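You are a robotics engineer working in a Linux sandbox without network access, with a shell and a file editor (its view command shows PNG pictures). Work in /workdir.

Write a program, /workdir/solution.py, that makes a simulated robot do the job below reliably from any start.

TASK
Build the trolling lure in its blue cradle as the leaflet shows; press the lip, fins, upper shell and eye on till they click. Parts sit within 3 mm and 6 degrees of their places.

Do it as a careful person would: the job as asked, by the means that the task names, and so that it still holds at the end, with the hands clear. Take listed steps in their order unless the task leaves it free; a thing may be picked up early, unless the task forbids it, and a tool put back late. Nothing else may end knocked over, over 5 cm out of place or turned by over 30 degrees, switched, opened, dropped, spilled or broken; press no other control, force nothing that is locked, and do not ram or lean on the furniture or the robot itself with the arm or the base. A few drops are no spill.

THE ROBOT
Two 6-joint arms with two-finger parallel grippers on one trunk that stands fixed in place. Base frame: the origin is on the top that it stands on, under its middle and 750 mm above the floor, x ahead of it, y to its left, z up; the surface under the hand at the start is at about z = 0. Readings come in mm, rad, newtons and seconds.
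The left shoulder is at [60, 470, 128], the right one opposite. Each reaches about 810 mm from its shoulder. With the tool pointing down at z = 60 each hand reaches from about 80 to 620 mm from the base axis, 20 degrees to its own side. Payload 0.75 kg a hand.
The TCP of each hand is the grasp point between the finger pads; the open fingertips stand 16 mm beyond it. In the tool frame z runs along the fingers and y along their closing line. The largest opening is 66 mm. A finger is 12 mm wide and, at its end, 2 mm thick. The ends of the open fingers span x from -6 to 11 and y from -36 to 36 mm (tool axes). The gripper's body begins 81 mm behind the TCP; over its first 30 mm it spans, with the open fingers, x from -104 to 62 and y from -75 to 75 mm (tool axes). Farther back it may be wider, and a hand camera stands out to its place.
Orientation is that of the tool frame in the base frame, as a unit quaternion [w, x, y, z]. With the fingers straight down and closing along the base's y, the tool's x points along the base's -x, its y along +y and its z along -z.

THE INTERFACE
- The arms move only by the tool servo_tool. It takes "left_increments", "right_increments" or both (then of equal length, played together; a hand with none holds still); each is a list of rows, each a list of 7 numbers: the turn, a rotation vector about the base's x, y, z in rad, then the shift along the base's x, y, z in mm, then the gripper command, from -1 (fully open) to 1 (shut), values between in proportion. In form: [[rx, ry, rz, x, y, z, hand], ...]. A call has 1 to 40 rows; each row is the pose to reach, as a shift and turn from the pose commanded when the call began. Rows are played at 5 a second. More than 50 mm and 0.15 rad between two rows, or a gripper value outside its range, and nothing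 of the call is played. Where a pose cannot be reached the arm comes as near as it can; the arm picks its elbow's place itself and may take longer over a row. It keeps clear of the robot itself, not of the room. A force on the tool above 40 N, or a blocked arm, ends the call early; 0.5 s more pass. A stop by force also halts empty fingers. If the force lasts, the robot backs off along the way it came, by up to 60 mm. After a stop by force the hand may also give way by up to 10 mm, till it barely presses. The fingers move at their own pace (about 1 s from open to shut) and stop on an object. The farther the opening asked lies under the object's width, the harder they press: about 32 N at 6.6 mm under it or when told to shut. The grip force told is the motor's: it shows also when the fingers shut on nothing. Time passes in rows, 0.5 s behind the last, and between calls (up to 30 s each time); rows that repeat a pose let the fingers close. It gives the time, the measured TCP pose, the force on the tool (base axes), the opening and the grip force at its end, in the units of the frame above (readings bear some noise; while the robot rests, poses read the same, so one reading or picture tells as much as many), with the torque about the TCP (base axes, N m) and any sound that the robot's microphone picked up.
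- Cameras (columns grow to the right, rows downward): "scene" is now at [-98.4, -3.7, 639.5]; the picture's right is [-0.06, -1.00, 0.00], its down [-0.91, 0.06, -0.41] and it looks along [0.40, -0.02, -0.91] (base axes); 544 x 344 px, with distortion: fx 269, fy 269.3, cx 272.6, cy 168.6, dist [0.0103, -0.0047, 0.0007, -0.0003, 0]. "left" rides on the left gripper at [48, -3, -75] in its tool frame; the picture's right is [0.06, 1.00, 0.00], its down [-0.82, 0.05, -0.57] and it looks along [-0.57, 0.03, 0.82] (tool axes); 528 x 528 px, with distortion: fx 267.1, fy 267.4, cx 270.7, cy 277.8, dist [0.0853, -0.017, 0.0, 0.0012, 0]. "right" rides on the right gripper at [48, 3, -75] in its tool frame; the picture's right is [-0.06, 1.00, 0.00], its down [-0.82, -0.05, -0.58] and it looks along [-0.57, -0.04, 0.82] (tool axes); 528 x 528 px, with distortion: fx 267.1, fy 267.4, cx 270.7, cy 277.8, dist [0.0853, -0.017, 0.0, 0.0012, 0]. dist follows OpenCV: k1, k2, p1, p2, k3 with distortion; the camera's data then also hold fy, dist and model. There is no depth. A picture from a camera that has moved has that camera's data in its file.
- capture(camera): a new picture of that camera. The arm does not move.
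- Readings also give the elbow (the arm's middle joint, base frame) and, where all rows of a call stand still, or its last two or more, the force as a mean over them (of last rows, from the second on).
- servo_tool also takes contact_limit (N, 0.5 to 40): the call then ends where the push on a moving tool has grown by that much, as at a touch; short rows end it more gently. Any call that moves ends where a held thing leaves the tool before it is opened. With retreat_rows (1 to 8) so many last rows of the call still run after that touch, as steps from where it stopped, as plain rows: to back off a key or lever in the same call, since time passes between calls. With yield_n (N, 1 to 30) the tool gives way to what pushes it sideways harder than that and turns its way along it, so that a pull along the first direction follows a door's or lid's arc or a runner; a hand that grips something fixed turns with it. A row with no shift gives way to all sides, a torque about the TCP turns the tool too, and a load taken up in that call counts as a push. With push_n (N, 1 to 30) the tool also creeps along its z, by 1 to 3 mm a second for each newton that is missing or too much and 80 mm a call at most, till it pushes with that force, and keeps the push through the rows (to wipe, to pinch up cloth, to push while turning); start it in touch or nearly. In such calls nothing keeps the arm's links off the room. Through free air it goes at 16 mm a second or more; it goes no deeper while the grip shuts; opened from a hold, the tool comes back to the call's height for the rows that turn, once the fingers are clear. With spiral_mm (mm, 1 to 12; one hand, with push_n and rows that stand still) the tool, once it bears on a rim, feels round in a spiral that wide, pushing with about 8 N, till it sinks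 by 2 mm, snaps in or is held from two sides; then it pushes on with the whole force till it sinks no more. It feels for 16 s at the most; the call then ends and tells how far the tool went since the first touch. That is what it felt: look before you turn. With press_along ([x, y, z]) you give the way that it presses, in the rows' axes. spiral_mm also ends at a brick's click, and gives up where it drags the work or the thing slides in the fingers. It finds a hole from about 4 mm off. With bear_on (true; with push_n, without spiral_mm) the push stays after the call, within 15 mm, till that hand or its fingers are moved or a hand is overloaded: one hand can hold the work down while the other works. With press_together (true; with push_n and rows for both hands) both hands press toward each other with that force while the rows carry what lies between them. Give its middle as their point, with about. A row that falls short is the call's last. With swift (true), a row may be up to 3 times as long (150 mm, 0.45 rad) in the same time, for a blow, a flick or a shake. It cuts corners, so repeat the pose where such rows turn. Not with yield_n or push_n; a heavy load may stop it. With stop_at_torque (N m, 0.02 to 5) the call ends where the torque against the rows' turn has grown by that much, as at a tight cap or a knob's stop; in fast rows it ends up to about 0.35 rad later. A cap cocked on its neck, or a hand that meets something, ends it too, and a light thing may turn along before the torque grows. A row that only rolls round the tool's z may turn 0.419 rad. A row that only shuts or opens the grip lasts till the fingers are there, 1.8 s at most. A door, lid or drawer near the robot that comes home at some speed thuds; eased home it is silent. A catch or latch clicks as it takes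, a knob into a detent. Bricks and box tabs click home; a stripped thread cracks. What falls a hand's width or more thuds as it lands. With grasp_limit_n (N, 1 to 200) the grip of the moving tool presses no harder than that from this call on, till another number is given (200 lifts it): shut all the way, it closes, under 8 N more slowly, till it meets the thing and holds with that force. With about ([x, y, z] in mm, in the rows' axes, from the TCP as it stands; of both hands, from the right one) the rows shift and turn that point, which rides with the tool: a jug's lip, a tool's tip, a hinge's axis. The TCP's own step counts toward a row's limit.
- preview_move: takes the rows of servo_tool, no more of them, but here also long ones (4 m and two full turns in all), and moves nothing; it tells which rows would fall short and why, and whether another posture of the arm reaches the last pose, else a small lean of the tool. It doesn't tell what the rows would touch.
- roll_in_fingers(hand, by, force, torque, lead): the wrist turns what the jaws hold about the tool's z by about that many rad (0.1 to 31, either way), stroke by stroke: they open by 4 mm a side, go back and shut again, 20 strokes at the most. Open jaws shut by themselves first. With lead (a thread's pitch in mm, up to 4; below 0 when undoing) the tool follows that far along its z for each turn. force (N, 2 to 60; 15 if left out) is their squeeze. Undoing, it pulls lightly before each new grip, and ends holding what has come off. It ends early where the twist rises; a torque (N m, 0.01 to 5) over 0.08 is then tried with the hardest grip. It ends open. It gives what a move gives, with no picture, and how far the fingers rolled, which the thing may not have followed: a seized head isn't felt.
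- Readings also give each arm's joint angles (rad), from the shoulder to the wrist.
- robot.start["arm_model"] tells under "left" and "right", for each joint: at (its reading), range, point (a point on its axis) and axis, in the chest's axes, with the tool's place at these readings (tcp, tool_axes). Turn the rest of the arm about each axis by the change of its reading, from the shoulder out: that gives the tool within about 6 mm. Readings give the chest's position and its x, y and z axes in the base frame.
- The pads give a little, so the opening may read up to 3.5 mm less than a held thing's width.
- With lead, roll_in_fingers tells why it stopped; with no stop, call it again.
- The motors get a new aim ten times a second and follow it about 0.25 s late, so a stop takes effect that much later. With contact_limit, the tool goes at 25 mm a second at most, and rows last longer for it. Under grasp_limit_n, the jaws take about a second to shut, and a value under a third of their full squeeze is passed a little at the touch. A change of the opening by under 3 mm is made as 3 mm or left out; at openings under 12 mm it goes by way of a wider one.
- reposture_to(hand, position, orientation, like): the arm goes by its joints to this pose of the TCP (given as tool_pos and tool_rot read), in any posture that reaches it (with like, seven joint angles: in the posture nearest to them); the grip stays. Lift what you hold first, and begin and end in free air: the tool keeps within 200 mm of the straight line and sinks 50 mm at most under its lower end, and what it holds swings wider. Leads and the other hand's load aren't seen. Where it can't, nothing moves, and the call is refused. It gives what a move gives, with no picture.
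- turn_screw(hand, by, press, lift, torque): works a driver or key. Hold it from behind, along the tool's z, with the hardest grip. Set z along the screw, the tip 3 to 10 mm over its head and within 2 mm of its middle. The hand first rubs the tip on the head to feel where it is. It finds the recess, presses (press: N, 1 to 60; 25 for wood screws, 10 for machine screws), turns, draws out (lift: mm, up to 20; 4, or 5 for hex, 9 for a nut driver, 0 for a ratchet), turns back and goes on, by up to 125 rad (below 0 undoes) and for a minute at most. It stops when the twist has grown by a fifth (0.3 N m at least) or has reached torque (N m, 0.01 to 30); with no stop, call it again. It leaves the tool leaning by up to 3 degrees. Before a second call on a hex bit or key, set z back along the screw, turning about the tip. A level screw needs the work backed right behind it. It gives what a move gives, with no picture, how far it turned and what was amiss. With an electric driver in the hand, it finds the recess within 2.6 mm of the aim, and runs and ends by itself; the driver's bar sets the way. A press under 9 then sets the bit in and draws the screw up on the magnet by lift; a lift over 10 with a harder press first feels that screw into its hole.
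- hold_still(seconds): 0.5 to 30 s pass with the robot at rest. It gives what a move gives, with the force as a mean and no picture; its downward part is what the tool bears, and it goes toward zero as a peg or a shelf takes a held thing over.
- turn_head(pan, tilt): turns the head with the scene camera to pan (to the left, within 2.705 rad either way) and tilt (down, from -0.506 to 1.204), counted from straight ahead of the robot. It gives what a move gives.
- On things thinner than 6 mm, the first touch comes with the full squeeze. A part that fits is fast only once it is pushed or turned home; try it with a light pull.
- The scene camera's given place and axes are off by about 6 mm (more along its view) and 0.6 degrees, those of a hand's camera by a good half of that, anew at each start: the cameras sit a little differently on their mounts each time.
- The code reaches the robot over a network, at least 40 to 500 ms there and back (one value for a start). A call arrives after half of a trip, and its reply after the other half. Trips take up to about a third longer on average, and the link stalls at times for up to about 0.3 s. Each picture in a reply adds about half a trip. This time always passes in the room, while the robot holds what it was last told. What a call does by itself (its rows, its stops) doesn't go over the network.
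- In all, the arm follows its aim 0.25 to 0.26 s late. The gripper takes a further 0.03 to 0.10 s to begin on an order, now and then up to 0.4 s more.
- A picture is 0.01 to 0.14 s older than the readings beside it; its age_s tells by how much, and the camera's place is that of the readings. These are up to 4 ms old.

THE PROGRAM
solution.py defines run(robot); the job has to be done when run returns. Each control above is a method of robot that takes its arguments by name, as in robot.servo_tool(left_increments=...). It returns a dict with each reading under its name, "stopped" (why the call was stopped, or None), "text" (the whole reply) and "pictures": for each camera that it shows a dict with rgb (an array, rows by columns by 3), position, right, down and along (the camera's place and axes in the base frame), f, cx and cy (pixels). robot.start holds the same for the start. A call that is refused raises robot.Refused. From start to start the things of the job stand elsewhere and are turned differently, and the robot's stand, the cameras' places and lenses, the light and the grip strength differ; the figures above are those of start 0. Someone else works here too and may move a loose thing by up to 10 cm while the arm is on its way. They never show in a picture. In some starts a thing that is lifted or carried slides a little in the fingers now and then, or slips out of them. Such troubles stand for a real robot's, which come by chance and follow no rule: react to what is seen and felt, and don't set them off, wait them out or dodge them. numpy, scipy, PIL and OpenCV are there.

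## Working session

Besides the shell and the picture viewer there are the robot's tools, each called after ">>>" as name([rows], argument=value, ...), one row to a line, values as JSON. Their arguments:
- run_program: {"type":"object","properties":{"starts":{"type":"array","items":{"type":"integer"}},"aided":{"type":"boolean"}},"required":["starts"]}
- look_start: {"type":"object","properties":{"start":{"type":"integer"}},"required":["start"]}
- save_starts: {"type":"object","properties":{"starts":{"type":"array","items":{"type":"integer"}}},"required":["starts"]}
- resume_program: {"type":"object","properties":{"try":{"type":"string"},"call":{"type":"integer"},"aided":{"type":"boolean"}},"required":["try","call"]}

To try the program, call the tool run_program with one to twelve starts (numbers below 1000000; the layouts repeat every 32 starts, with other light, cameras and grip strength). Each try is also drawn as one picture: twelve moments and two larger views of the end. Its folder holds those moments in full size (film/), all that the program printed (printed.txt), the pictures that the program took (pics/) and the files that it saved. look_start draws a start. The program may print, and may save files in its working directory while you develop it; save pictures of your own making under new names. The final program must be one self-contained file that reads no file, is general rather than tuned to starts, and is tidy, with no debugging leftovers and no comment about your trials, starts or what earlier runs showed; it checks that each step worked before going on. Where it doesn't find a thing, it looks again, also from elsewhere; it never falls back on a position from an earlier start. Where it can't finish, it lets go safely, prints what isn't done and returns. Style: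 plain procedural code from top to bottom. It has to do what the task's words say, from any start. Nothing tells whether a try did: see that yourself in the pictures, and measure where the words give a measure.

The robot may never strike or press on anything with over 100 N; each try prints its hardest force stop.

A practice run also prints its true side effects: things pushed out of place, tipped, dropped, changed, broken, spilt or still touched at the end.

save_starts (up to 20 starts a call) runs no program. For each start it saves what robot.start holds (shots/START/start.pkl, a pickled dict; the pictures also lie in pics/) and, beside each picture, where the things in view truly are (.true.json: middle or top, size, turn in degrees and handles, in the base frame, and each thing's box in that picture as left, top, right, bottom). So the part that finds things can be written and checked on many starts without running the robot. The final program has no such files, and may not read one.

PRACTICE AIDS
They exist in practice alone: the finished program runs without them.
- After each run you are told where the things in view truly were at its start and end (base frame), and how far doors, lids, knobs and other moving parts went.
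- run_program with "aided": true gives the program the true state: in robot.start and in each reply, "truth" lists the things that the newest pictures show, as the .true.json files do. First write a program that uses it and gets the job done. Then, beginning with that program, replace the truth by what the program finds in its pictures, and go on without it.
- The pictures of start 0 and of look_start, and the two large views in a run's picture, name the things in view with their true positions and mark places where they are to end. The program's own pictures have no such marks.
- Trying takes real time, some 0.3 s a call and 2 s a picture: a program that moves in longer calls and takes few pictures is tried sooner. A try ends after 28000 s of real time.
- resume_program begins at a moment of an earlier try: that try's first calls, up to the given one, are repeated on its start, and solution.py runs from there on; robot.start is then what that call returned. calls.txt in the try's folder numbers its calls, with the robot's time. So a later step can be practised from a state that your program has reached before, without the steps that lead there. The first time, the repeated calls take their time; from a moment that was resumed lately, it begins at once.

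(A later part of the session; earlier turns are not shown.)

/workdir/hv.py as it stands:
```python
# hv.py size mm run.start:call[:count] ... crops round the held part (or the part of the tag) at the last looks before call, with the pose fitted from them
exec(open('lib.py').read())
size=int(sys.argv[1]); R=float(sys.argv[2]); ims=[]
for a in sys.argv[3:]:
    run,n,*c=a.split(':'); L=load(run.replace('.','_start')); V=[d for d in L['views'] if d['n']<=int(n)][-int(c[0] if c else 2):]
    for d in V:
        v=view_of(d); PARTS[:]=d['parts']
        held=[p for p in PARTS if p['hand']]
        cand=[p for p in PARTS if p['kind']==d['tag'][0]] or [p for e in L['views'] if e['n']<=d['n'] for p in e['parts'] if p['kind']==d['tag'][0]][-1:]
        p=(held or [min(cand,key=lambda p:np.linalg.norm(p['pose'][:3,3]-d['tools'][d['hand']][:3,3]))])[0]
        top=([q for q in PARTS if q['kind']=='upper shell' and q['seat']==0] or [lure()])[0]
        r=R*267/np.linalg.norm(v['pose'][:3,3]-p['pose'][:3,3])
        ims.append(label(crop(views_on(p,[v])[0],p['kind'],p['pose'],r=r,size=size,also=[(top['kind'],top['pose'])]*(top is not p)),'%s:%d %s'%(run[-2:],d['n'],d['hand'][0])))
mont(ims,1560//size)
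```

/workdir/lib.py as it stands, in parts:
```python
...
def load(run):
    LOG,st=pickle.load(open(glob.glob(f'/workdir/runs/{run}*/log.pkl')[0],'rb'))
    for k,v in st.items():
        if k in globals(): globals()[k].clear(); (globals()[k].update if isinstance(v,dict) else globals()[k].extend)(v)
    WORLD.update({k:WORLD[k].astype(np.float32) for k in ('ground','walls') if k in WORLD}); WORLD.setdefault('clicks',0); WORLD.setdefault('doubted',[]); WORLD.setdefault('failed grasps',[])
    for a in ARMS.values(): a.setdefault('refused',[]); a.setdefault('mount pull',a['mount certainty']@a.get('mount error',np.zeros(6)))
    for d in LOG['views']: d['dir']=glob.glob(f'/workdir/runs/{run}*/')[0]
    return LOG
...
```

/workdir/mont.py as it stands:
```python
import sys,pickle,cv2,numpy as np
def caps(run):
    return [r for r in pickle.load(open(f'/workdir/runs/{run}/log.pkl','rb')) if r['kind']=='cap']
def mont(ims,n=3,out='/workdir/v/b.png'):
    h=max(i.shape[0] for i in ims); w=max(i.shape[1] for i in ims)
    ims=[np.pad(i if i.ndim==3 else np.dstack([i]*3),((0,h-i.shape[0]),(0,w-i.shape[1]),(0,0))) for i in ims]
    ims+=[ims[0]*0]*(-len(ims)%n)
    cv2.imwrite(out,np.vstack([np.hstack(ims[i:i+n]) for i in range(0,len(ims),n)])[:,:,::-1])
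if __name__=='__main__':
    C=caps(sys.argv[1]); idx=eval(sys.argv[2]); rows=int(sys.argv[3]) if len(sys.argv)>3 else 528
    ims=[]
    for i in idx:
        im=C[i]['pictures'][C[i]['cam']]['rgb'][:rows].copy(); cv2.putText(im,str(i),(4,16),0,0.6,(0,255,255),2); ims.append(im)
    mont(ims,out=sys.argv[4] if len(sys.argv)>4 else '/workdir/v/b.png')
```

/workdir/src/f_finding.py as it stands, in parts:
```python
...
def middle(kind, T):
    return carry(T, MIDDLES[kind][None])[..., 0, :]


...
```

>>> run_program(starts=[44,47,45,77,33,36,37,38,40,46,76,79], aided=true)

```text
start 44: the program ran to its end; ended at 1697 s after 1036 calls; force stops 0; side effects: none; picture: runs/030_start44/film.png
truly, at the start (base frame, mm): lower lure shell middle [418.0, 79.0, 24.0], turned -90.0 degrees; lead ballast weight middle [322.0, 280.0, 11.0], turned 21.0 degrees; lead ballast weight middle [338.0, 235.0, 21.0], turned -151.0 degrees; brass ballast weight middle [384.0, 211.0, 20.0], turned -16.0 degrees; brass ballast weight middle [294.0, 195.0, 20.0], turned 8.0 degrees; rattle ball middle [234.0, 138.0, 16.0], turned -5.0 degrees; rattle ball middle [368.0, 167.0, 16.0], turned 78.0 degrees; rattle ball middle [370.0, -32.0, 16.0], turned 28.0 degrees; hook swivel middle [340.0, 38.0, 23.0], turned -90.0 degrees; hook swivel middle [340.0, -24.0, 23.0], turned -90.0 degrees; hook swivel middle [340.0, -86.0, 23.0], turned -90.0 degrees; diving lip middle [346.0, -183.0, 31.0], turned -130.0 degrees; tail fin middle [213.0, -307.0, 24.0], turned -90.0 degrees; back fin middle [341.0, -391.0, 4.0], turned 50.0 degrees; belly fin middle [157.0, -145.0, 8.0], turned -95.0 degrees; upper lure shell middle [418.0, -190.0, 30.0], turned -90.0 degrees
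truly, at the end (base frame, mm): lower lure shell middle [246.0, -48.0, 34.0], turned -90.0 degrees; diving lip middle [221.0, 54.0, 44.0], turned -90.0 degrees; tail fin middle [246.0, -162.0, 44.0], turned -90.0 degrees; back fin middle [274.0, -75.0, 44.0], turned -90.0 degrees; belly fin middle [227.0, -129.0, 44.0], turned -91.0 degrees; upper lure shell middle [246.0, -48.0, 54.0], turned -90.0 degrees; lure eye middle [251.0, 32.0, 62.0], turned 102.0 degrees; lure cradle middle [246.0, -46.0, 26.0], turned -90.0 degrees; lure work board middle [318.0, -50.0, 15.0], turned -90.0 degrees; steel parts dish middle [579.0, 550.0, 21.0], turned 90.0 degrees; paint box middle [399.0, -740.0, 8.0], turned -175.0 degrees
missing {}
calls 1036 pics 238 sim t 1697 real 2142 cpu 109

start 47: the program ran to its end; ended at 1528 s after 865 calls; force stops 0; side effects: none; picture: runs/030_start47/film.png
truly, at the start (base frame, mm): lower lure shell middle [318.0, 179.0, 24.0], turned -90.0 degrees; lead ballast weight middle [78.0, 272.0, 21.0], turned -22.0 degrees; lead ballast weight middle [81.0, 54.0, 21.0], turned 11.0 degrees; brass ballast weight middle [78.0, 167.0, 20.0], turned 57.0 degrees; rattle ball middle [224.0, 187.0, 16.0], turned -115.0 degrees; hook swivel middle [240.0, 138.0, 23.0], turned -90.0 degrees; hook swivel middle [240.0, 76.0, 23.0], turned -90.0 degrees; hook swivel middle [240.0, 14.0, 23.0], turned -90.0 degrees; diving lip middle [246.0, -83.0, 31.0], turned -130.0 degrees; tail fin middle [152.0, -166.0, 21.0], turned 100.0 degrees; back fin middle [216.0, -298.0, 4.0], turned -69.0 degrees; belly fin middle [48.0, -79.0, 4.0], turned 163.0 degrees; upper lure shell middle [318.0, -90.0, 30.0], turned -90.0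 degrees; lure eye middle [305.0, -243.0, 17.0], turned -74.0 degrees; lure work board middle [218.0, 50.0, 15.0], turned -90.0 degrees; leaflet middle [484.0, 56.0, 133.0], turned -92.0 degrees
truly, at the end (base frame, mm): lower lure shell middle [146.0, 51.0, 34.0], turned -90.0 degrees; hook swivel middle [123.0, 115.0, 44.0], turned -180.0 degrees; hook swivel middle [129.0, -1.0, 44.0], turned 179.0 degrees; hook swivel middle [148.0, 153.0, 44.0], turned 89.0 degrees; diving lip middle [121.0, 153.0, 44.0], turned -90.0 degrees; tail fin middle [146.0, -63.0, 44.0], turned -90.0 degrees; back fin middle [174.0, 24.0, 44.0], turned -89.0 degrees; belly fin middle [127.0, -30.0, 44.0], turned -91.0 degrees; upper lure shell middle [146.0, 51.0, 54.0], turned -90.0 degrees; lure eye middle [151.0, 131.0, 62.0], turned 88.0 degrees; paint box middle [299.0, -640.0, 8.0], turned -175.0 degrees; art brush middle [484.0, -638.0, 126.0], turned 140.0 degrees; art brush middle [479.0, -655.0, 126.0], turned -172.0 degrees; art brush middle [486.0, -665.0, 125.0], turned -175.0 degrees; lure work board middle [218.0, 50.0, 15.0], turned -90.0 degrees; leaflet middle [484.0, 56.0, 133.0], turned -92.0 degrees
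missing {}
calls 865 pics 207 sim t 1528 real 1821 cpu 93

start 45: the program ran to its end; ended at 2109 s after 1181 calls; force stops 0; side effects: none; picture: runs/030_start45/film.png
truly, at the start (base frame, mm): lower lure shell middle [368.0, 129.0, 24.0], turned -90.0 degrees; lead ballast weight middle [314.0, 237.0, 21.0], turned -151.0 degrees; lead ballast weight middle [270.0, 250.0, 21.0], turned 74.0 degrees; brass ballast weight middle [272.0, 307.0, 20.0], turned -163.0 degrees; brass ballast weight middle [210.0, 319.0, 10.0], turned 164.0 degrees; rattle ball middle [275.0, 131.0, 16.0], turned -91.0 degrees; rattle ball middle [259.0, 44.0, 16.0], turned -151.0 degrees; hook swivel middle [290.0, 88.0, 23.0], turned -90.0 degrees; hook swivel middle [290.0, 26.0, 23.0], turned -90.0 degrees; hook swivel middle [290.0, -36.0, 23.0], turned -90.0 degrees; diving lip middle [278.0, -87.0, 12.0], turned 9.0 degrees; tail fin middle [163.0, -257.0, 24.0], turned -90.0 degrees; back fin middle [238.0, -261.0, 24.0], turned -90.0 degrees; belly fin middle [175.0, -176.0, 14.0], turned -66.0 degrees; upper lure shell middle [368.0, -140.0, 30.0], turned -90.0 degrees; lure eye middle [267.0, -349.0, 7.0], turned -123.0 degrees
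truly, at the end (base frame, mm): lower lure shell middle [196.0, 2.0, 34.0], turned -90.0 degrees; hook swivel middle [174.0, 65.0, 44.0], turned 180.0 degrees; hook swivel middle [198.0, 104.0, 44.0], turned 90.0 degrees; diving lip middle [171.0, 104.0, 44.0], turned -90.0 degrees; tail fin middle [196.0, -112.0, 44.0], turned -89.0 degrees; back fin middle [224.0, -26.0, 44.0], turned -91.0 degrees; belly fin middle [177.0, -80.0, 44.0], turned -91.0 degrees; upper lure shell middle [196.0, 2.0, 54.0], turned -90.0 degrees; lure eye middle [201.0, 82.0, 62.0], turned -73.0 degrees; paint box middle [349.0, -690.0, 8.0], turned -175.0 degrees; steel parts dish middle [529.0, 600.0, 21.0], turned 90.0 degrees; lure cradle middle [196.0, 3.0, 26.0], turned -90.0 degrees; lure work board middle [268.0, 0.0, 15.0], turned -90.0 degrees; leaflet middle [538.0, -59.0, 133.0], turned -88.0 degrees
missing {}
calls 1181 pics 263 sim t 2109 real 2311 cpu 134

start 77: the program ran to its end; ended at 2171 s after 1065 calls; force stops 0; side effects: none; picture: runs/030_start77/film.png
truly, at the start (base frame, mm): lower lure shell middle [368.0, 129.0, 24.0], turned -90.0 degrees; lead ballast weight middle [314.0, 237.0, 21.0], turned -151.0 degrees; lead ballast weight middle [270.0, 250.0, 21.0], turned 74.0 degrees; brass ballast weight middle [272.0, 307.0, 20.0], turned -163.0 degrees; brass ballast weight middle [210.0, 319.0, 10.0], turned 164.0 degrees; rattle ball middle [133.0, 140.0, 16.0], turned -58.0 degrees; rattle ball middle [275.0, 131.0, 16.0], turned -91.0 degrees; rattle ball middle [259.0, 44.0, 16.0], turned -151.0 degrees; hook swivel middle [290.0, 88.0, 23.0], turned -90.0 degrees; hook swivel middle [290.0, 26.0, 23.0], turned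 -90.0 degrees; hook swivel middle [290.0, -36.0, 23.0], turned -90.0 degrees; diving lip middle [278.0, -87.0, 12.0], turned 9.0 degrees; tail fin middle [163.0, -257.0, 24.0], turned -90.0 degrees; back fin middle [238.0, -261.0, 24.0], turned -90.0 degrees; belly fin middle [175.0, -176.0, 14.0], turned -66.0 degrees; upper lure shell middle [368.0, -140.0, 30.0], turned -90.0 degrees
truly, at the end (base frame, mm): lower lure shell middle [196.0, 2.0, 34.0], turned -90.0 degrees; hook swivel middle [173.0, 66.0, 44.0], turned -179.0 degrees; hook swivel middle [197.0, 103.0, 44.0], turned 90.0 degrees; diving lip middle [171.0, 104.0, 44.0], turned -90.0 degrees; tail fin middle [196.0, -112.0, 44.0], turned -90.0 degrees; back fin middle [224.0, -25.0, 44.0], turned -91.0 degrees; belly fin middle [177.0, -79.0, 44.0], turned -91.0 degrees; upper lure shell middle [196.0, 2.0, 54.0], turned -90.0 degrees; lure eye middle [201.0, 82.0, 62.0], turned -77.0 degrees; paint box middle [349.0, -690.0, 8.0], turned -175.0 degrees; steel parts dish middle [529.0, 600.0, 21.0], turned 90.0 degrees; lure work board middle [268.0, 0.0, 15.0], turned -90.0 degrees; lure cradle middle [196.0, 3.0, 26.0], turned -90.0 degrees; art brush middle [534.0, -687.0, 126.0], turned 140.0 degrees; leaflet middle [538.0, -59.0, 133.0], turned -88.0 degrees
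missing {}
calls 1065 pics 236 sim t 2171 real 2273 cpu 124

start 33: the program ran to its end; ended at 1452 s after 887 calls; force stops 0; side effects: none; picture: runs/030_start33/film.png
truly, at the start (base frame, mm): lower lure shell middle [318.0, 179.0, 24.0], turned -90.0 degrees; lead ballast weight middle [160.0, 295.0, 21.0], turned 25.0 degrees; lead ballast weight middle [357.0, 308.0, 21.0], turned 18.0 degrees; brass ballast weight middle [316.0, 320.0, 20.0], turned -152.0 degrees; brass ballast weight middle [159.0, 238.0, 20.0], turned 2.0 degrees; rattle ball middle [257.0, 349.0, 16.0], turned -132.0 degrees; rattle ball middle [370.0, 185.0, 6.0], turned 178.0 degrees; rattle ball middle [230.0, 191.0, 16.0], turned 136.0 degrees; hook swivel middle [240.0, 138.0, 23.0], turned -90.0 degrees; hook swivel middle [240.0, 76.0, 23.0], turned -90.0 degrees; hook swivel middle [240.0, 14.0, 23.0], turned -90.0 degrees; diving lip middle [208.0, -107.0, 26.0], turned 103.0 degrees; tail fin middle [113.0, -207.0, 24.0], turned -90.0 degrees; back fin middle [202.0, -185.0, 19.0], turned -104.0 degrees; belly fin middle [96.0, -145.0, 14.0], turned 48.0 degrees; upper lure shell middle [318.0, -90.0, 30.0], turned -90.0 degrees
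truly, at the end (base frame, mm): lower lure shell middle [146.0, 51.0, 34.0], turned -90.0 degrees; hook swivel middle [123.0, 115.0, 44.0], turned 179.0 degrees; hook swivel middle [147.0, 152.0, 44.0], turned 90.0 degrees; diving lip middle [121.0, 153.0, 44.0], turned -90.0 degrees; tail fin middle [146.0, -63.0, 44.0], turned -90.0 degrees; back fin middle [174.0, 24.0, 44.0], turned -91.0 degrees; belly fin middle [127.0, -30.0, 44.0], turned -92.0 degrees; upper lure shell middle [146.0, 51.0, 54.0], turned -90.0 degrees; lure eye middle [151.0, 131.0, 62.0], turned -79.0 degrees; paint box middle [299.0, -640.0, 8.0], turned -175.0 degrees; leaflet middle [494.0, 89.0, 133.0], turned -89.0 degrees; lure work board middle [218.0, 49.0, 15.0], turned -90.0 degrees; lure cradle middle [146.0, 52.0, 26.0], turned -90.0 degrees; steel parts dish middle [479.0, 650.0, 21.0], turned 90.0 degrees; tall glass middle [501.0, -651.0, 75.0], turned 90.0 degrees
missing {}
calls 887 pics 202 sim t 1452 real 1759 cpu 103

start 36: the program ran to its end; ended at 1782 s after 942 calls; force stops 0; side effects: none; picture: runs/030_start36/film.png
truly, at the start (base frame, mm): lower lure shell middle [318.0, 129.0, 24.0], turned -90.0 degrees; lead ballast weight middle [300.0, 257.0, 21.0], turned 109.0 degrees; lead ballast weight middle [138.0, 299.0, 21.0], turned -150.0 degrees; brass ballast weight middle [197.0, 195.0, 20.0], turned 141.0 degrees; brass ballast weight middle [81.0, 162.0, 20.0], turned -64.0 degrees; rattle ball middle [270.0, 148.0, 16.0], turned -160.0 degrees; rattle ball middle [371.0, -59.0, 6.0], turned -145.0 degrees; hook swivel middle [240.0, 88.0, 23.0], turned -90.0 degrees; hook swivel middle [240.0, 26.0, 23.0], turned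 -90.0 degrees; hook swivel middle [240.0, -36.0, 23.0], turned -90.0 degrees; diving lip middle [246.0, -133.0, 31.0], turned -130.0 degrees; tail fin middle [137.0, -259.0, 14.0], turned -82.0 degrees; back fin middle [237.0, -316.0, 9.0], turned -174.0 degrees; belly fin middle [66.0, -97.0, 9.0], turned -144.0 degrees; upper lure shell middle [318.0, -140.0, 30.0], turned -90.0 degrees; lure eye middle [308.0, -289.0, 17.0], turned -43.0 degrees
truly, at the end (base frame, mm): lower lure shell middle [146.0, 1.0, 34.0], turned -90.0 degrees; hook swivel middle [217.0, 117.0, 15.0], turned 102.0 degrees; hook swivel middle [148.0, 103.0, 44.0], turned 89.0 degrees; hook swivel middle [123.0, 65.0, 44.0], turned 179.0 degrees; diving lip middle [121.0, 103.0, 44.0], turned -90.0 degrees; tail fin middle [146.0, -113.0, 44.0], turned -90.0 degrees; back fin middle [174.0, -25.0, 44.0], turned -89.0 degrees; belly fin middle [127.0, -80.0, 44.0], turned -90.0 degrees; upper lure shell middle [146.0, 1.0, 54.0], turned -90.0 degrees; lure eye middle [151.0, 81.0, 62.0], turned 4.0 degrees; steel parts dish middle [479.0, 600.0, 21.0], turned 90.0 degrees; paint box middle [299.0, -690.0, 8.0], turned -175.0 degrees; leaflet middle [490.0, 42.0, 133.0], turned -89.0 degrees; lure work board middle [218.0, 0.0, 15.0], turned -90.0 degrees; lure cradle middle [146.0, 3.0, 26.0], turned -90.0 degrees; tall glass middle [501.0, -701.0, 75.0], turned 90.0 degrees
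missing {}
swivel FAILED; calls 942 pics 251 sim t 1782 real 2017 cpu 159

start 37: the program ran to its end; ended at 1472 s after 813 calls; force stops 0; side effects: none; picture: runs/030_start37/film.png
truly, at the start (base frame, mm): lower lure shell middle [318.0, 179.0, 24.0], turned -90.0 degrees; lead ballast weight middle [65.0, 103.0, 11.0], turned -116.0 degrees; lead ballast weight middle [117.0, 211.0, 21.0], turned 63.0 degrees; brass ballast weight middle [96.0, 306.0, 20.0], turned 59.0 degrees; brass ballast weight middle [78.0, 24.0, 20.0], turned -99.0 degrees; rattle ball middle [370.0, 277.0, 6.0], turned -43.0 degrees; hook swivel middle [240.0, 138.0, 23.0], turned -90.0 degrees; hook swivel middle [240.0, 76.0, 23.0], turned -90.0 degrees; hook swivel middle [240.0, 14.0, 23.0], turned -90.0 degrees; diving lip middle [246.0, -83.0, 31.0], turned -130.0 degrees; tail fin middle [66.0, -146.0, 10.0], turned 52.0 degrees; back fin middle [191.0, -281.0, 7.0], turned -63.0 degrees; belly fin middle [172.0, -174.0, 14.0], turned 115.0 degrees; upper lure shell middle [318.0, -90.0, 30.0], turned -90.0 degrees; lure eye middle [193.0, -96.0, 17.0], turned -141.0 degrees; lure work board middle [218.0, 50.0, 15.0], turned -90.0 degrees
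truly, at the end (base frame, mm): lower lure shell middle [145.0, 52.0, 34.0], turned -90.0 degrees; hook swivel middle [147.0, 154.0, 44.0], turned 90.0 degrees; hook swivel middle [123.0, 116.0, 44.0], turned -180.0 degrees; diving lip middle [120.0, 154.0, 44.0], turned -90.0 degrees; tail fin middle [145.0, -62.0, 44.0], turned -91.0 degrees; back fin middle [173.0, 25.0, 44.0], turned -89.0 degrees; belly fin middle [126.0, -29.0, 44.0], turned -92.0 degrees; upper lure shell middle [145.0, 52.0, 54.0], turned -90.0 degrees; lure eye middle [150.0, 132.0, 62.0], turned -140.0 degrees; paint box middle [299.0, -640.0, 8.0], turned -175.0 degrees; lure work board middle [217.0, 50.0, 15.0], turned -90.0 degrees; lure cradle middle [145.0, 53.0, 26.0], turned -90.0 degrees; tall glass middle [501.0, -651.0, 75.0], turned 90.0 degrees; steel parts dish middle [479.0, 650.0, 21.0], turned 90.0 degrees; leaflet middle [491.0, 40.0, 133.0], turned -88.0 degrees
missing {}
calls 813 pics 191 sim t 1472 real 1771 cpu 94

start 38: the program ran to its end; ended at 1485 s after 911 calls; force stops 0; side effects: none; picture: runs/030_start38/film.png
truly, at the start (base frame, mm): lower lure shell middle [318.0, 79.0, 24.0], turned -90.0 degrees; lead ballast weight middle [213.0, 236.0, 21.0], turned 3.0 degrees; lead ballast weight middle [182.0, 101.0, 21.0], turned -176.0 degrees; brass ballast weight middle [320.0, 208.0, 20.0], turned -160.0 degrees; rattle ball middle [226.0, 170.0, 24.0], turned -90.0 degrees; rattle ball middle [295.0, -59.0, 16.0], turned 78.0 degrees; hook swivel middle [240.0, 38.0, 23.0], turned -90.0 degrees; hook swivel middle [240.0, -24.0, 23.0], turned -90.0 degrees; hook swivel middle [240.0, -86.0, 23.0], turned -90.0 degrees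; diving lip middle [227.0, -227.0, 26.0], turned -15.0 degrees; tail fin middle [152.0, -252.0, 24.0], turned -75.0 degrees; back fin middle [205.0, -380.0, 4.0], turned 170.0 degrees; belly fin middle [76.0, -238.0, 14.0], turned 151.0 degrees; upper lure shell middle [318.0, -190.0, 30.0], turned -90.0 degrees; leaflet middle [476.0, -92.0, 133.0], turned -90.0 degrees; lure work board middle [218.0, -50.0, 15.0], turned -90.0 degrees
truly, at the end (base frame, mm): lower lure shell middle [146.0, -49.0, 34.0], turned -90.0 degrees; hook swivel middle [148.0, 54.0, 44.0], turned 91.0 degrees; hook swivel middle [123.0, 16.0, 44.0], turned 179.0 degrees; diving lip middle [121.0, 53.0, 44.0], turned -90.0 degrees; tail fin middle [147.0, -162.0, 44.0], turned -88.0 degrees; back fin middle [174.0, -75.0, 44.0], turned -88.0 degrees; belly fin middle [127.0, -130.0, 44.0], turned -91.0 degrees; upper lure shell middle [146.0, -49.0, 54.0], turned -90.0 degrees; lure eye middle [151.0, 31.0, 62.0], turned 119.0 degrees; steel parts dish middle [479.0, 550.0, 21.0], turned 90.0 degrees; leaflet middle [476.0, -92.0, 133.0], turned -90.0 degrees; lure work board middle [218.0, -50.0, 15.0], turned -90.0 degrees; lure cradle middle [146.0, -47.0, 26.0], turned -90.0 degrees; paint box middle [299.0, -740.0, 8.0], turned -175.0 degrees
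missing {}
calls 911 pics 209 sim t 1485 real 1807 cpu 116

start 40: the program ran to its end; ended at 1648 s after 848 calls; force stops 0; side effects: none; picture: runs/030_start40/film.png
truly, at the start (base frame, mm): lower lure shell middle [418.0, 29.0, 24.0], turned -90.0 degrees; lead ballast weight middle [177.0, -19.0, 21.0], turned 94.0 degrees; lead ballast weight middle [326.0, 151.0, 21.0], turned -52.0 degrees; brass ballast weight middle [151.0, 174.0, 5.0], turned -88.0 degrees; brass ballast weight middle [304.0, 203.0, 20.0], turned 92.0 degrees; rattle ball middle [294.0, 58.0, 16.0], turned -91.0 degrees; rattle ball middle [346.0, 63.0, 16.0], turned -72.0 degrees; rattle ball middle [364.0, 93.0, 16.0], turned 115.0 degrees; hook swivel middle [340.0, -12.0, 23.0], turned -90.0 degrees; hook swivel middle [340.0, -74.0, 23.0], turned -90.0 degrees; hook swivel middle [340.0, -136.0, 23.0], turned -90.0 degrees; diving lip middle [332.0, -220.0, 29.0], turned -94.0 degrees; tail fin middle [213.0, -357.0, 24.0], turned -90.0 degrees; back fin middle [305.0, -399.0, 14.0], turned 62.0 degrees; belly fin middle [220.0, -280.0, 14.0], turned 44.0 degrees; upper lure shell middle [418.0, -240.0, 30.0], turned -90.0 degrees
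truly, at the end (base frame, mm): lower lure shell middle [246.0, -98.0, 34.0], turned -90.0 degrees; hook swivel middle [229.0, -151.0, 44.0], turned -180.0 degrees; hook swivel middle [223.0, -35.0, 44.0], turned -180.0 degrees; hook swivel middle [248.0, 3.0, 44.0], turned 90.0 degrees; diving lip middle [221.0, 4.0, 44.0], turned -90.0 degrees; tail fin middle [246.0, -212.0, 44.0], turned -89.0 degrees; back fin middle [274.0, -126.0, 44.0], turned -91.0 degrees; belly fin middle [227.0, -180.0, 44.0], turned -91.0 degrees; upper lure shell middle [246.0, -98.0, 54.0], turned -90.0 degrees; lure eye middle [251.0, -18.0, 62.0], turned 164.0 degrees; lure cradle middle [246.0, -97.0, 26.0], turned -90.0 degrees; lure work board middle [318.0, -100.0, 15.0], turned -90.0 degrees; steel parts dish middle [579.0, 500.0, 21.0], turned 90.0 degrees
missing {}
calls 848 pics 199 sim t 1648 real 1852 cpu 109

start 46: the program ran to its end; ended at 1817 s after 1119 calls; force stops 0; side effects: none; picture: runs/030_start46/film.png
truly, at the start (base frame, mm): lower lure shell middle [318.0, 129.0, 24.0], turned -90.0 degrees; lead ballast weight middle [99.0, 239.0, 21.0], turned -161.0 degrees; lead ballast weight middle [191.0, 292.0, 21.0], turned 26.0 degrees; brass ballast weight middle [252.0, 284.0, 20.0], turned 167.0 degrees; brass ballast weight middle [283.0, 304.0, 20.0], turned -131.0 degrees; rattle ball middle [293.0, 187.0, 16.0], turned -167.0 degrees; rattle ball middle [268.0, 131.0, 16.0], turned -41.0 degrees; hook swivel middle [240.0, 88.0, 23.0], turned -90.0 degrees; hook swivel middle [240.0, 26.0, 23.0], turned -90.0 degrees; hook swivel middle [240.0, -36.0, 23.0], turned -90.0 degrees; diving lip middle [247.0, -142.0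, 26.0], turned 141.0 degrees; tail fin middle [161.0, -263.0, 19.0], turned 178.0 degrees; back fin middle [192.0, -358.0, 4.0], turned -16.0 degrees; belly fin middle [63.0, -172.0, 9.0], turned -139.0 degrees; upper lure shell middle [318.0, -140.0, 30.0], turned -90.0 degrees; lure eye middle [270.0, -333.0, 7.0], turned 124.0 degrees
truly, at the end (base frame, mm): lower lure shell middle [146.0, 1.0, 34.0], turned -90.0 degrees; hook swivel middle [123.0, 66.0, 44.0], turned 180.0 degrees; hook swivel middle [148.0, 103.0, 44.0], turned 89.0 degrees; diving lip middle [121.0, 104.0, 44.0], turned -90.0 degrees; tail fin middle [146.0, -112.0, 44.0], turned -90.0 degrees; back fin middle [174.0, -26.0, 44.0], turned -91.0 degrees; belly fin middle [127.0, -80.0, 44.0], turned -91.0 degrees; upper lure shell middle [146.0, 2.0, 54.0], turned -90.0 degrees; lure eye middle [151.0, 81.0, 62.0], turned 168.0 degrees; steel parts dish middle [479.0, 600.0, 21.0], turned 90.0 degrees; paint box middle [299.0, -690.0, 8.0], turned -175.0 degrees; art brush middle [484.0, -687.0, 126.0], turned 140.0 degrees; art brush middle [495.0, -681.0, 126.0], turned 108.0 degrees; art brush middle [479.0, -704.0, 126.0], turned -172.0 degrees; lure work board middle [218.0, 0.0, 15.0], turned -90.0 degrees; lure cradle middle [146.0, 3.0, 26.0], turned -90.0 degrees
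missing {'ball': 1}
calls 1119 pics 250 sim t 1817 real 2084 cpu 125

start 76: the program ran to its end; ended at 1538 s after 938 calls; force stops 0; side effects: none; picture: runs/030_start76/film.png
truly, at the start (base frame, mm): lower lure shell middle [418.0, 79.0, 24.0], turned -90.0 degrees; lead ballast weight middle [322.0, 280.0, 11.0], turned 21.0 degrees; lead ballast weight middle [338.0, 235.0, 21.0], turned -151.0 degrees; brass ballast weight middle [384.0, 211.0, 20.0], turned -16.0 degrees; brass ballast weight middle [294.0, 195.0, 20.0], turned 8.0 degrees; rattle ball middle [234.0, 138.0, 16.0], turned -5.0 degrees; rattle ball middle [368.0, 167.0, 16.0], turned 78.0 degrees; rattle ball middle [370.0, -32.0, 16.0], turned 28.0 degrees; hook swivel middle [340.0, 38.0, 23.0], turned -90.0 degrees; hook swivel middle [340.0, -24.0, 23.0], turned -90.0 degrees; hook swivel middle [340.0, -86.0, 23.0], turned -90.0 degrees; diving lip middle [346.0, -183.0, 31.0], turned -130.0 degrees; tail fin middle [213.0, -307.0, 24.0], turned -90.0 degrees; back fin middle [341.0, -391.0, 4.0], turned 50.0 degrees; belly fin middle [157.0, -145.0, 8.0], turned -95.0 degrees; upper lure shell middle [418.0, -190.0, 30.0], turned -90.0 degrees
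truly, at the end (base frame, mm): lower lure shell middle [246.0, -48.0, 34.0], turned -90.0 degrees; diving lip middle [221.0, 54.0, 44.0], turned -91.0 degrees; tail fin middle [246.0, -162.0, 44.0], turned -90.0 degrees; back fin middle [274.0, -75.0, 44.0], turned -90.0 degrees; belly fin middle [227.0, -129.0, 44.0], turned -92.0 degrees; upper lure shell middle [246.0, -48.0, 54.0], turned -90.0 degrees; lure eye middle [251.0, 32.0, 62.0], turned -53.0 degrees; lure cradle middle [246.0, -47.0, 26.0], turned -90.0 degrees; lure work board middle [318.0, -50.0, 15.0], turned -90.0 degrees; steel parts dish middle [579.0, 550.0, 21.0], turned 90.0 degrees; paint box middle [399.0, -740.0, 8.0], turned -175.0 degrees
missing {}
calls 938 pics 215 sim t 1538 real 1858 cpu 100

start 79: the program ran to its end; ended at 1916 s after 1096 calls; force stops 0; side effects: none; picture: runs/030_start79/film.png
truly, at the start (base frame, mm): lower lure shell middle [318.0, 179.0, 24.0], turned -90.0 degrees; lead ballast weight middle [78.0, 272.0, 21.0], turned -22.0 degrees; lead ballast weight middle [81.0, 54.0, 21.0], turned 11.0 degrees; rattle ball middle [254.0, 237.0, 16.0], turned 13.0 degrees; rattle ball middle [224.0, 187.0, 16.0], turned -115.0 degrees; hook swivel middle [240.0, 138.0, 23.0], turned -90.0 degrees; hook swivel middle [240.0, 76.0, 23.0], turned -90.0 degrees; hook swivel middle [240.0, 14.0, 23.0], turned -90.0 degrees; diving lip middle [246.0, -83.0, 31.0], turned -130.0 degrees; tail fin middle [152.0, -166.0, 21.0], turned 100.0 degrees; back fin middle [216.0, -298.0, 4.0], turned -69.0 degrees; belly fin middle [48.0, -79.0, 4.0], turned 163.0 degrees; upper lure shell middle [318.0, -90.0, 30.0], turned -90.0 degrees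; lure eye middle [305.0, -243.0, 17.0], turned -74.0 degrees; lure work board middle [218.0, 50.0, 15.0], turned -90.0 degrees; leaflet middle [484.0, 57.0, 133.0], turned -92.0 degrees
truly, at the end (base frame, mm): lower lure shell middle [146.0, 52.0, 34.0], turned -90.0 degrees; hook swivel middle [123.0, 116.0, 44.0], turned 178.0 degrees; hook swivel middle [148.0, 154.0, 44.0], turned 90.0 degrees; diving lip middle [121.0, 154.0, 44.0], turned -89.0 degrees; tail fin middle [146.0, -62.0, 44.0], turned -90.0 degrees; back fin middle [174.0, 25.0, 44.0], turned -90.0 degrees; belly fin middle [127.0, -30.0, 44.0], turned -91.0 degrees; upper lure shell middle [146.0, 52.0, 54.0], turned -90.0 degrees; lure eye middle [151.0, 132.0, 62.0], turned -102.0 degrees; paint box middle [299.0, -640.0, 8.0], turned -175.0 degrees; art brush middle [484.0, -637.0, 126.0], turned 140.0 degrees; art brush middle [495.0, -631.0, 126.0], turned 108.0 degrees; art brush middle [479.0, -654.0, 126.0], turned -172.0 degrees; art brush middle [486.0, -665.0, 125.0], turned -175.0 degrees; lure work board middle [218.0, 50.0, 15.0], turned -90.0 degrees; lure cradle middle [146.0, 53.0, 26.0], turned -90.0 degrees
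missing {}
calls 1096 pics 224 sim t 1916 real 2139 cpu 97
```

```bash
cd /workdir
python3 sm.py 030 . odd | cut -c1-420; cat runs/030*/errors.txt 2>/dev/null | tail
```

```text
33 210 brass 0: L0.1 w9.5@234 mmmmm h1.7 s.46 T-81,-5,44,-12,0
33 557 lip 0: L1.8 w2.0@575 mmm h6.1 <stoppedinrow3(> f0.8 p24 s.64 POKE1.1 p15 <snap> p18 T-97,104,43,-90,2
36 386 swivel 0: L0.1 w8.6@403 <stoppedinrow24> {LOST swivel@[-59.6 98.9 79.9] s0.72} S L0.0 w8.6@427 mm h-0.1 s.48 T-70,104,44,90,0
36 500 swivel 2: L10. Linf Linf Linf Linf Linf Linf Linf Linf Linf Linf Linf Linf Linf Linf Linf Linf Linf Linf Linf Linf Linf Linf Linf
36 648 belly fin 0: R3.4 w7.7@663 mm h1.0 p24 s.31 POKE1.4 p30 s.29 s.27 {strayed belly fin@[-91. -77.2 45.3] s0.66 [-0.1 } R0.6 w7.4@736 mm h1.2 p18 <snap> p21 T-91,-79,44,-90,0
37 231 brass 1: L1.3 w9.6@247 mmmm h1.5 s.55 T-79,-27,44,43,0
38 325 ball 1: L0.7 w10.2@344 mm h4.4 s.00 s.87 T-61,38,44,135,9
38 456 swivel 1: R1.4 w8.6@472 mmmmm h-1.0 s.47 T-95,66,44,177,0
38 650 back fin 0: R6.1 w7.9@667 mm h1.3 p24 s.64 POKE1.4 p18 <snap> p21 T-44,-25,44,-88,0
38 709 tail fin 0: R0.6 w7.6@725 mm h1.9 p24 s.70 POKE1.3 p30 s.74 POKE0.8 p21 <snap> p24 T-71,-112,44,-88,0
38 789 upper shell 0: s.91 s.58 s.49 s.64 s.46 s.45 s.91 s.91 s.72 s.74 R0.0 w52.1@819 mm h1.8 p24 s.57 POKE-0.9 p24 <snap> p27 T-72,1,54,-90,0
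40 344 ball 2: R2.6 w21.5@362 R2.3 w10.2@388 mm h4.1 s.87 T-62,11,44,-63,50
40 730 upper shell 0: s.49 s.45 s.63 s.33 s.36 s.65 s.87 s.90 s.63 s.91 R0.0 w52.8@762 mm h1.5 p21 <snap> p24 T-72,2,54,-90,0
40 787 eye 0: R0.1 w12.5@803 mm h0.6 p24 s.47 POKE0.6 p15 <snap> p18 T-67,82,62,164,0
44 185 brass 0: L0.7 c.00 S L0.6 w9.6@215 mm h1.1 s.45 T-81,-5,44,60,0
44 587 belly fin 0: R1.2 w7.6@606 mm h1.3 p24 s.67 POKE1.9 p21 <snap> p24 T-91,-79,44,-91,0
44 701 tail fin 0: R0.2 w7.6@715 mm h1.5 p24 s.69 POKE1.4 p24 <snap> p27 T-72,-112,44,-90,0
44 823 eye 0: R0.9 w12.5@839 m {bumped } mmm h4.0 <[-0.9,-1.5,0.0> f3.7 mm h4.2 <[0.4,-0.4,-0.6> f4.1 mmm h4.1 <[-2.9,-1.1,1.7> f4.2 mmm h5.5 <stoppedinrow3(> f3.9 {down [ 0.2 -1.5 0.5] r[-0.2 0.6 -0.1] [2.78 2} R0.9 w12.5@996 mmm h1.5 p15 <snap> p18 T-67,82,62,102,0
45 68 lower shell 0: L0.9 w51.7@86 mmmm h1.0 T-72,2,34,-90,0
45 372 ball 1: L0.5 w10.3@387 mm h4.3 s.00 s.77 T-61,38,44,-111,39
45 453 swivel 0: L0.0 w8.5@473 mmmm h-1.2 s.47 T-71,104,44,90,0
45 598 lip 0: Rr17. w48.8@618 {down [ 0.4 0.9 -1.3] r[ 1.2 -0.5 0.2] [-1.42 } L1.2 w1.8@651 mmm h6.7 <stoppedinrow3(> f-0.4 p24 s.45 POKE-0.4 p24 s.57 POKE0.0 p24 s.37 {unclicked } Lr48. w1.8@751 {down [-0.3 1.9 -1.2] r[ 0.1 -0.3 -0.8] [ 0.05} Lr38. w33.1@779 {down [-0.7 -0.1 -0.3] r[-0.1 -0.3 -0.3] [-0.3} Lr26. w48.8@812 <stoppedinrow5(> {down [-13.1 27.2 67.5] r[-45.7 62.1 54.1] [-0} Lr32. w48.8@834 {down [-0.1 -0.
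45 1122 eye 0: R1.9 w12.4@1142 mmmm h5.3 <stoppedinrow3(> f0.8 p15 <snap> p18 T-67,82,62,-73,0
46 368 ball 2: S L8.3 w10.1@439 mm h4.2 s.79 T-62,10,44,-125,170
46 540 swivel 2: R1.5 w0.0@560 S R1.3 w8.4@580 mm h2.4 s.45 T-88,-50,44,179,30
46 603 lip 0: R2.2 w1.7@618 mmmmm h7.2 <stoppedinrow3(> f0.9 p24 s.60 POKE0.9 p24 s.32 POKE0.1 p24 s.12 s.47 {unclicked } L2.4 w1.7@760 mm h1.1 p15 <snap> p18 T-97,105,44,-90,0
46 952 upper shell 0: s.54 s.56 s.50 s.43 s.91 s.84 s.69 s.70 s.91 s.41 R0.2 w52.4@982 mmm h6.3 p24 s.66 POKE-0.3 p30 s.63 POKE-0.4 p24 <snap> p27 T-72,2,54,-90,0
46 1074 eye 0: R1.9 w12.6@1091 mm h5.9 <stoppedinrow3(> f1.1 p15 <snap> p18 T-67,81,62,168,0
47 68 lower shell 0: L0.8 w51.9@82 mmmm h1.6 T-72,2,34,-90,0
47 788 eye 0: R3.2 w12.5@802 mmm h5.1 <stoppedinrow3(> f1.3 p24 s.58 POKE1.5 p12 <snap> p15 T-67,81,62,88,0
76 204 brass 0: L0.6 c.22 w0.0@217 SSS L0.6 w9.5@250 mm h2.4 s.36 T-81,-5,44,117,0
76 273 brass 1: Lr24. w9.5@293 {down [-3.8 0.5 -0.3] r[0.1 0.6 0.2] [2.2 1. 5} S L6.2 w9.5@331 mm h0.9 s.43 T-79,-27,44,32,0
76 595 lip 0: R1.7 w1.8@607 mm h7.4 <stoppedinrow3(> f1.2 p12 <snap> p15 T-97,104,44,-91,0
76 635 belly fin 0: R1.2 w7.5@654 mm h1.3 p24 s.65 POKE2.0 p21 <snap> p24 T-91,-79,44,-92,0
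76 858 eye 0: R1.0 w12.5@884 mm h1.2 p24 s.54 POKE1.4 p15 <snap> p18 T-67,82,62,-53,0
77 415 swivel 0: L0.0 w8.5@433 mmmm h1.9 s.65 T-70,103,44,90,0
77 554 lip 0: Rr17. w48.8@580 {down [ 0.8 1.4 -0.8] r[ 1.3 -0.6 -0.1] [-2.1 } L1.2 w1.9@614 mm h0.4 p24 s.45 POKE-0.2 p24 s.53 POKE0.1 p24 s.40 {unclicked } Lr47. w1.9@697 {down [-0.1 3.7 -2.6] r[ 0.4 -0.3 -0.8] [ 1.8 } Lr20. w48.8@731 {down [-2.6 0.4 -0.3] r[-0.2 0.5 0.7] [ 3.1 1.} L1.2 w1.9@768 mm h7.1 <[1.2,0.0,0.2]> f1.2 p18 <snap> p21 T-97,105,44,-90,0
77 795 belly fin 0: R0.7 w7.8@818 mmmmm h1.6 p15 <snap> p18 T-91,-79,44,-91,0
77 862 back fin 0: R0.7 w7.5@878 mmm h5.5 <stoppedinrow3(> f1.2 p21 <snap> p24 T-44,-25,44,-91,0
79 563 lip 0: L2.1 w1.9@583 mm h6.5 <stoppedinrow3(> f0.7 p24 s.49 POKE0.6 p12 <snap> p15 T-97,103,44,-89,0
79 630 belly fin 0: R0.9 w7.6@651 mmmm h1.7 p15 <snap> p18 T-91,-79,44,-91,0
79 745 tail fin 0: R0.3 w8.1@765 mmm h4.7 <stoppedinrow3(> f1.8 p18 <snap> p21 T-72,-112,44,-90,0
79 871 eye 0: Rr17. w12.4@894 {down [-2.1 -2.5 -1.6] r[-0.9 1.3 0.3] [-0.2 -} Rr25. w12.4@937 {down [ 0.3 -1.1 0.4] r[ 1.5 -0.7 -0.2] [ 1.8 } Rr43. w12.4@977 {down [-3. -1.1 -1.2] r[ 0.8 -0.3 0. ] [ 1.4 -} S Rr52. w12.4@1014 {down [ 0.9 2.5 -0.5] r[ 1.4 -0.7 0.3] [ 0.4 -} L0.4 w12.4@1048 mm h5.5 <stoppedinrow3(> f1.1 p24 s.49 POKE0.7 p15 <snap> p18 T-67,82,62,-102,0
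```

```bash
cd /workdir; grep -A14 '===== swivel 2' runs/030_start36/trace.txt | cut -c1-140; cat > ta.py <<'E'
exec(open('lib.py').read())
for run,tag in (('030_start36',('swivel',2)),('030_start46',('swivel',2))):
  L=load(run); last=None; off=L['offset']; print(run)
  for d in L['views']:
    if d['tag']!=tag: continue
    t=[(tuple((np.array(t['centre'])-off).astype(int).tolist()),t['yaw'],t['tilt']) for t in d['truth'] if t['name']=='hook swivel']; p=[p for p in d['parts'] if p['kind']=='swivel' and p['seat'] is None]
    t=[x for x in t if np.hypot(x[0][0]+70,x[0][1]-104)>4 and np.hypot(x[0][0]+95,x[0][1]-66)>4]
    row=(t,p and p[0]['pose'][2,:3].round(2).tolist())
    if row!=last and t: print(d['n'],t,p and (middle('swivel',p[0]['pose']).round(1),p[0]['pose'][2,:3],p[0]['hand']))
    last=row
E
python3 ta.py; python3 hv.py 390 30 030.36:520:4 030.46:572:2 030.46:592:2
```

```text
500 ===== swivel 2
500 MARK swivel2 882
500 plan left swivel@[ -0.4 117.3 13.8] s0.59 False 10.86
509 confirm swivel@[ -0.4 117.3 13.8] s0.59 swivel@[ -0.7 116.5 13.7] s0.43
509 rested [ 0.3 -0.4 1.3] r[-5.2 -6.6 1.5] 0.35 0.44
509 plan left swivel@[ -0.7 116.5 13.7] s0.59 False inf
513 rested [ 0. -0.1 0.2] r[ 0.6 -32.1 3.4] 0.60 0.77
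513 plan left swivel@[ -1.3 117.2 15. ] s0.76 False inf
517 rested [ 0.1 -0.1 0.1] r[ 0.6 -31.1 2.8] 0.59 0.76
517 plan left swivel@[ -1.2 117.2 14.9] s0.76 False inf
521 rested [0. 0. 0.1] r[ 0.7 -31.8 3. ] 0.58 0.74
521 plan left swivel@[ -1.2 117.2 15. ] s0.74 False inf
525 rested [ 0. -0.1 0.2] r[ 0. -32.7 2.9] 0.57 0.75
525 plan left swivel@[ -1.2 117.2 15. ] s0.76 False inf
529 rested [0. 0. 0.2] r[ 0.5 -32.5 2.9] 0.57 0.74
030_start36
505 [((-1, 118, 15), 102.0, 150)] (array([ -0.4, 117.3,  13.8]), array([-0.01, -0.12,  0.99]), None)
511 [((-1, 118, 15), 102.0, 150)] []
030_start46
543 [((22, -36, 23), -90.0, 0)] (array([ 21.9, -35.4,  23.1]), array([0.  , 0.01, 1.  ]), None)
565 [((21, -36, 23), -90.0, 23)] []
569 [((21, -36, 23), -90.0, 23)] (array([ 21. , -35.3,  23. ]), array([-0.02, -0.  ,  1.  ]), None)
585 [((-90, -53, 65), 180.0, 24)] (array([-89.4, -52.5,  65.4]), array([-0.01, -0.01,  1.  ]), 'right')
593 [((-89, -50, 51), 180.0, 20)] (array([-88.6, -50.6,  51.6]), array([ 0.02, -0.  ,  1.  ]), 'right')
602 [((-88, -50, 44), 179.0, 30)] []
```

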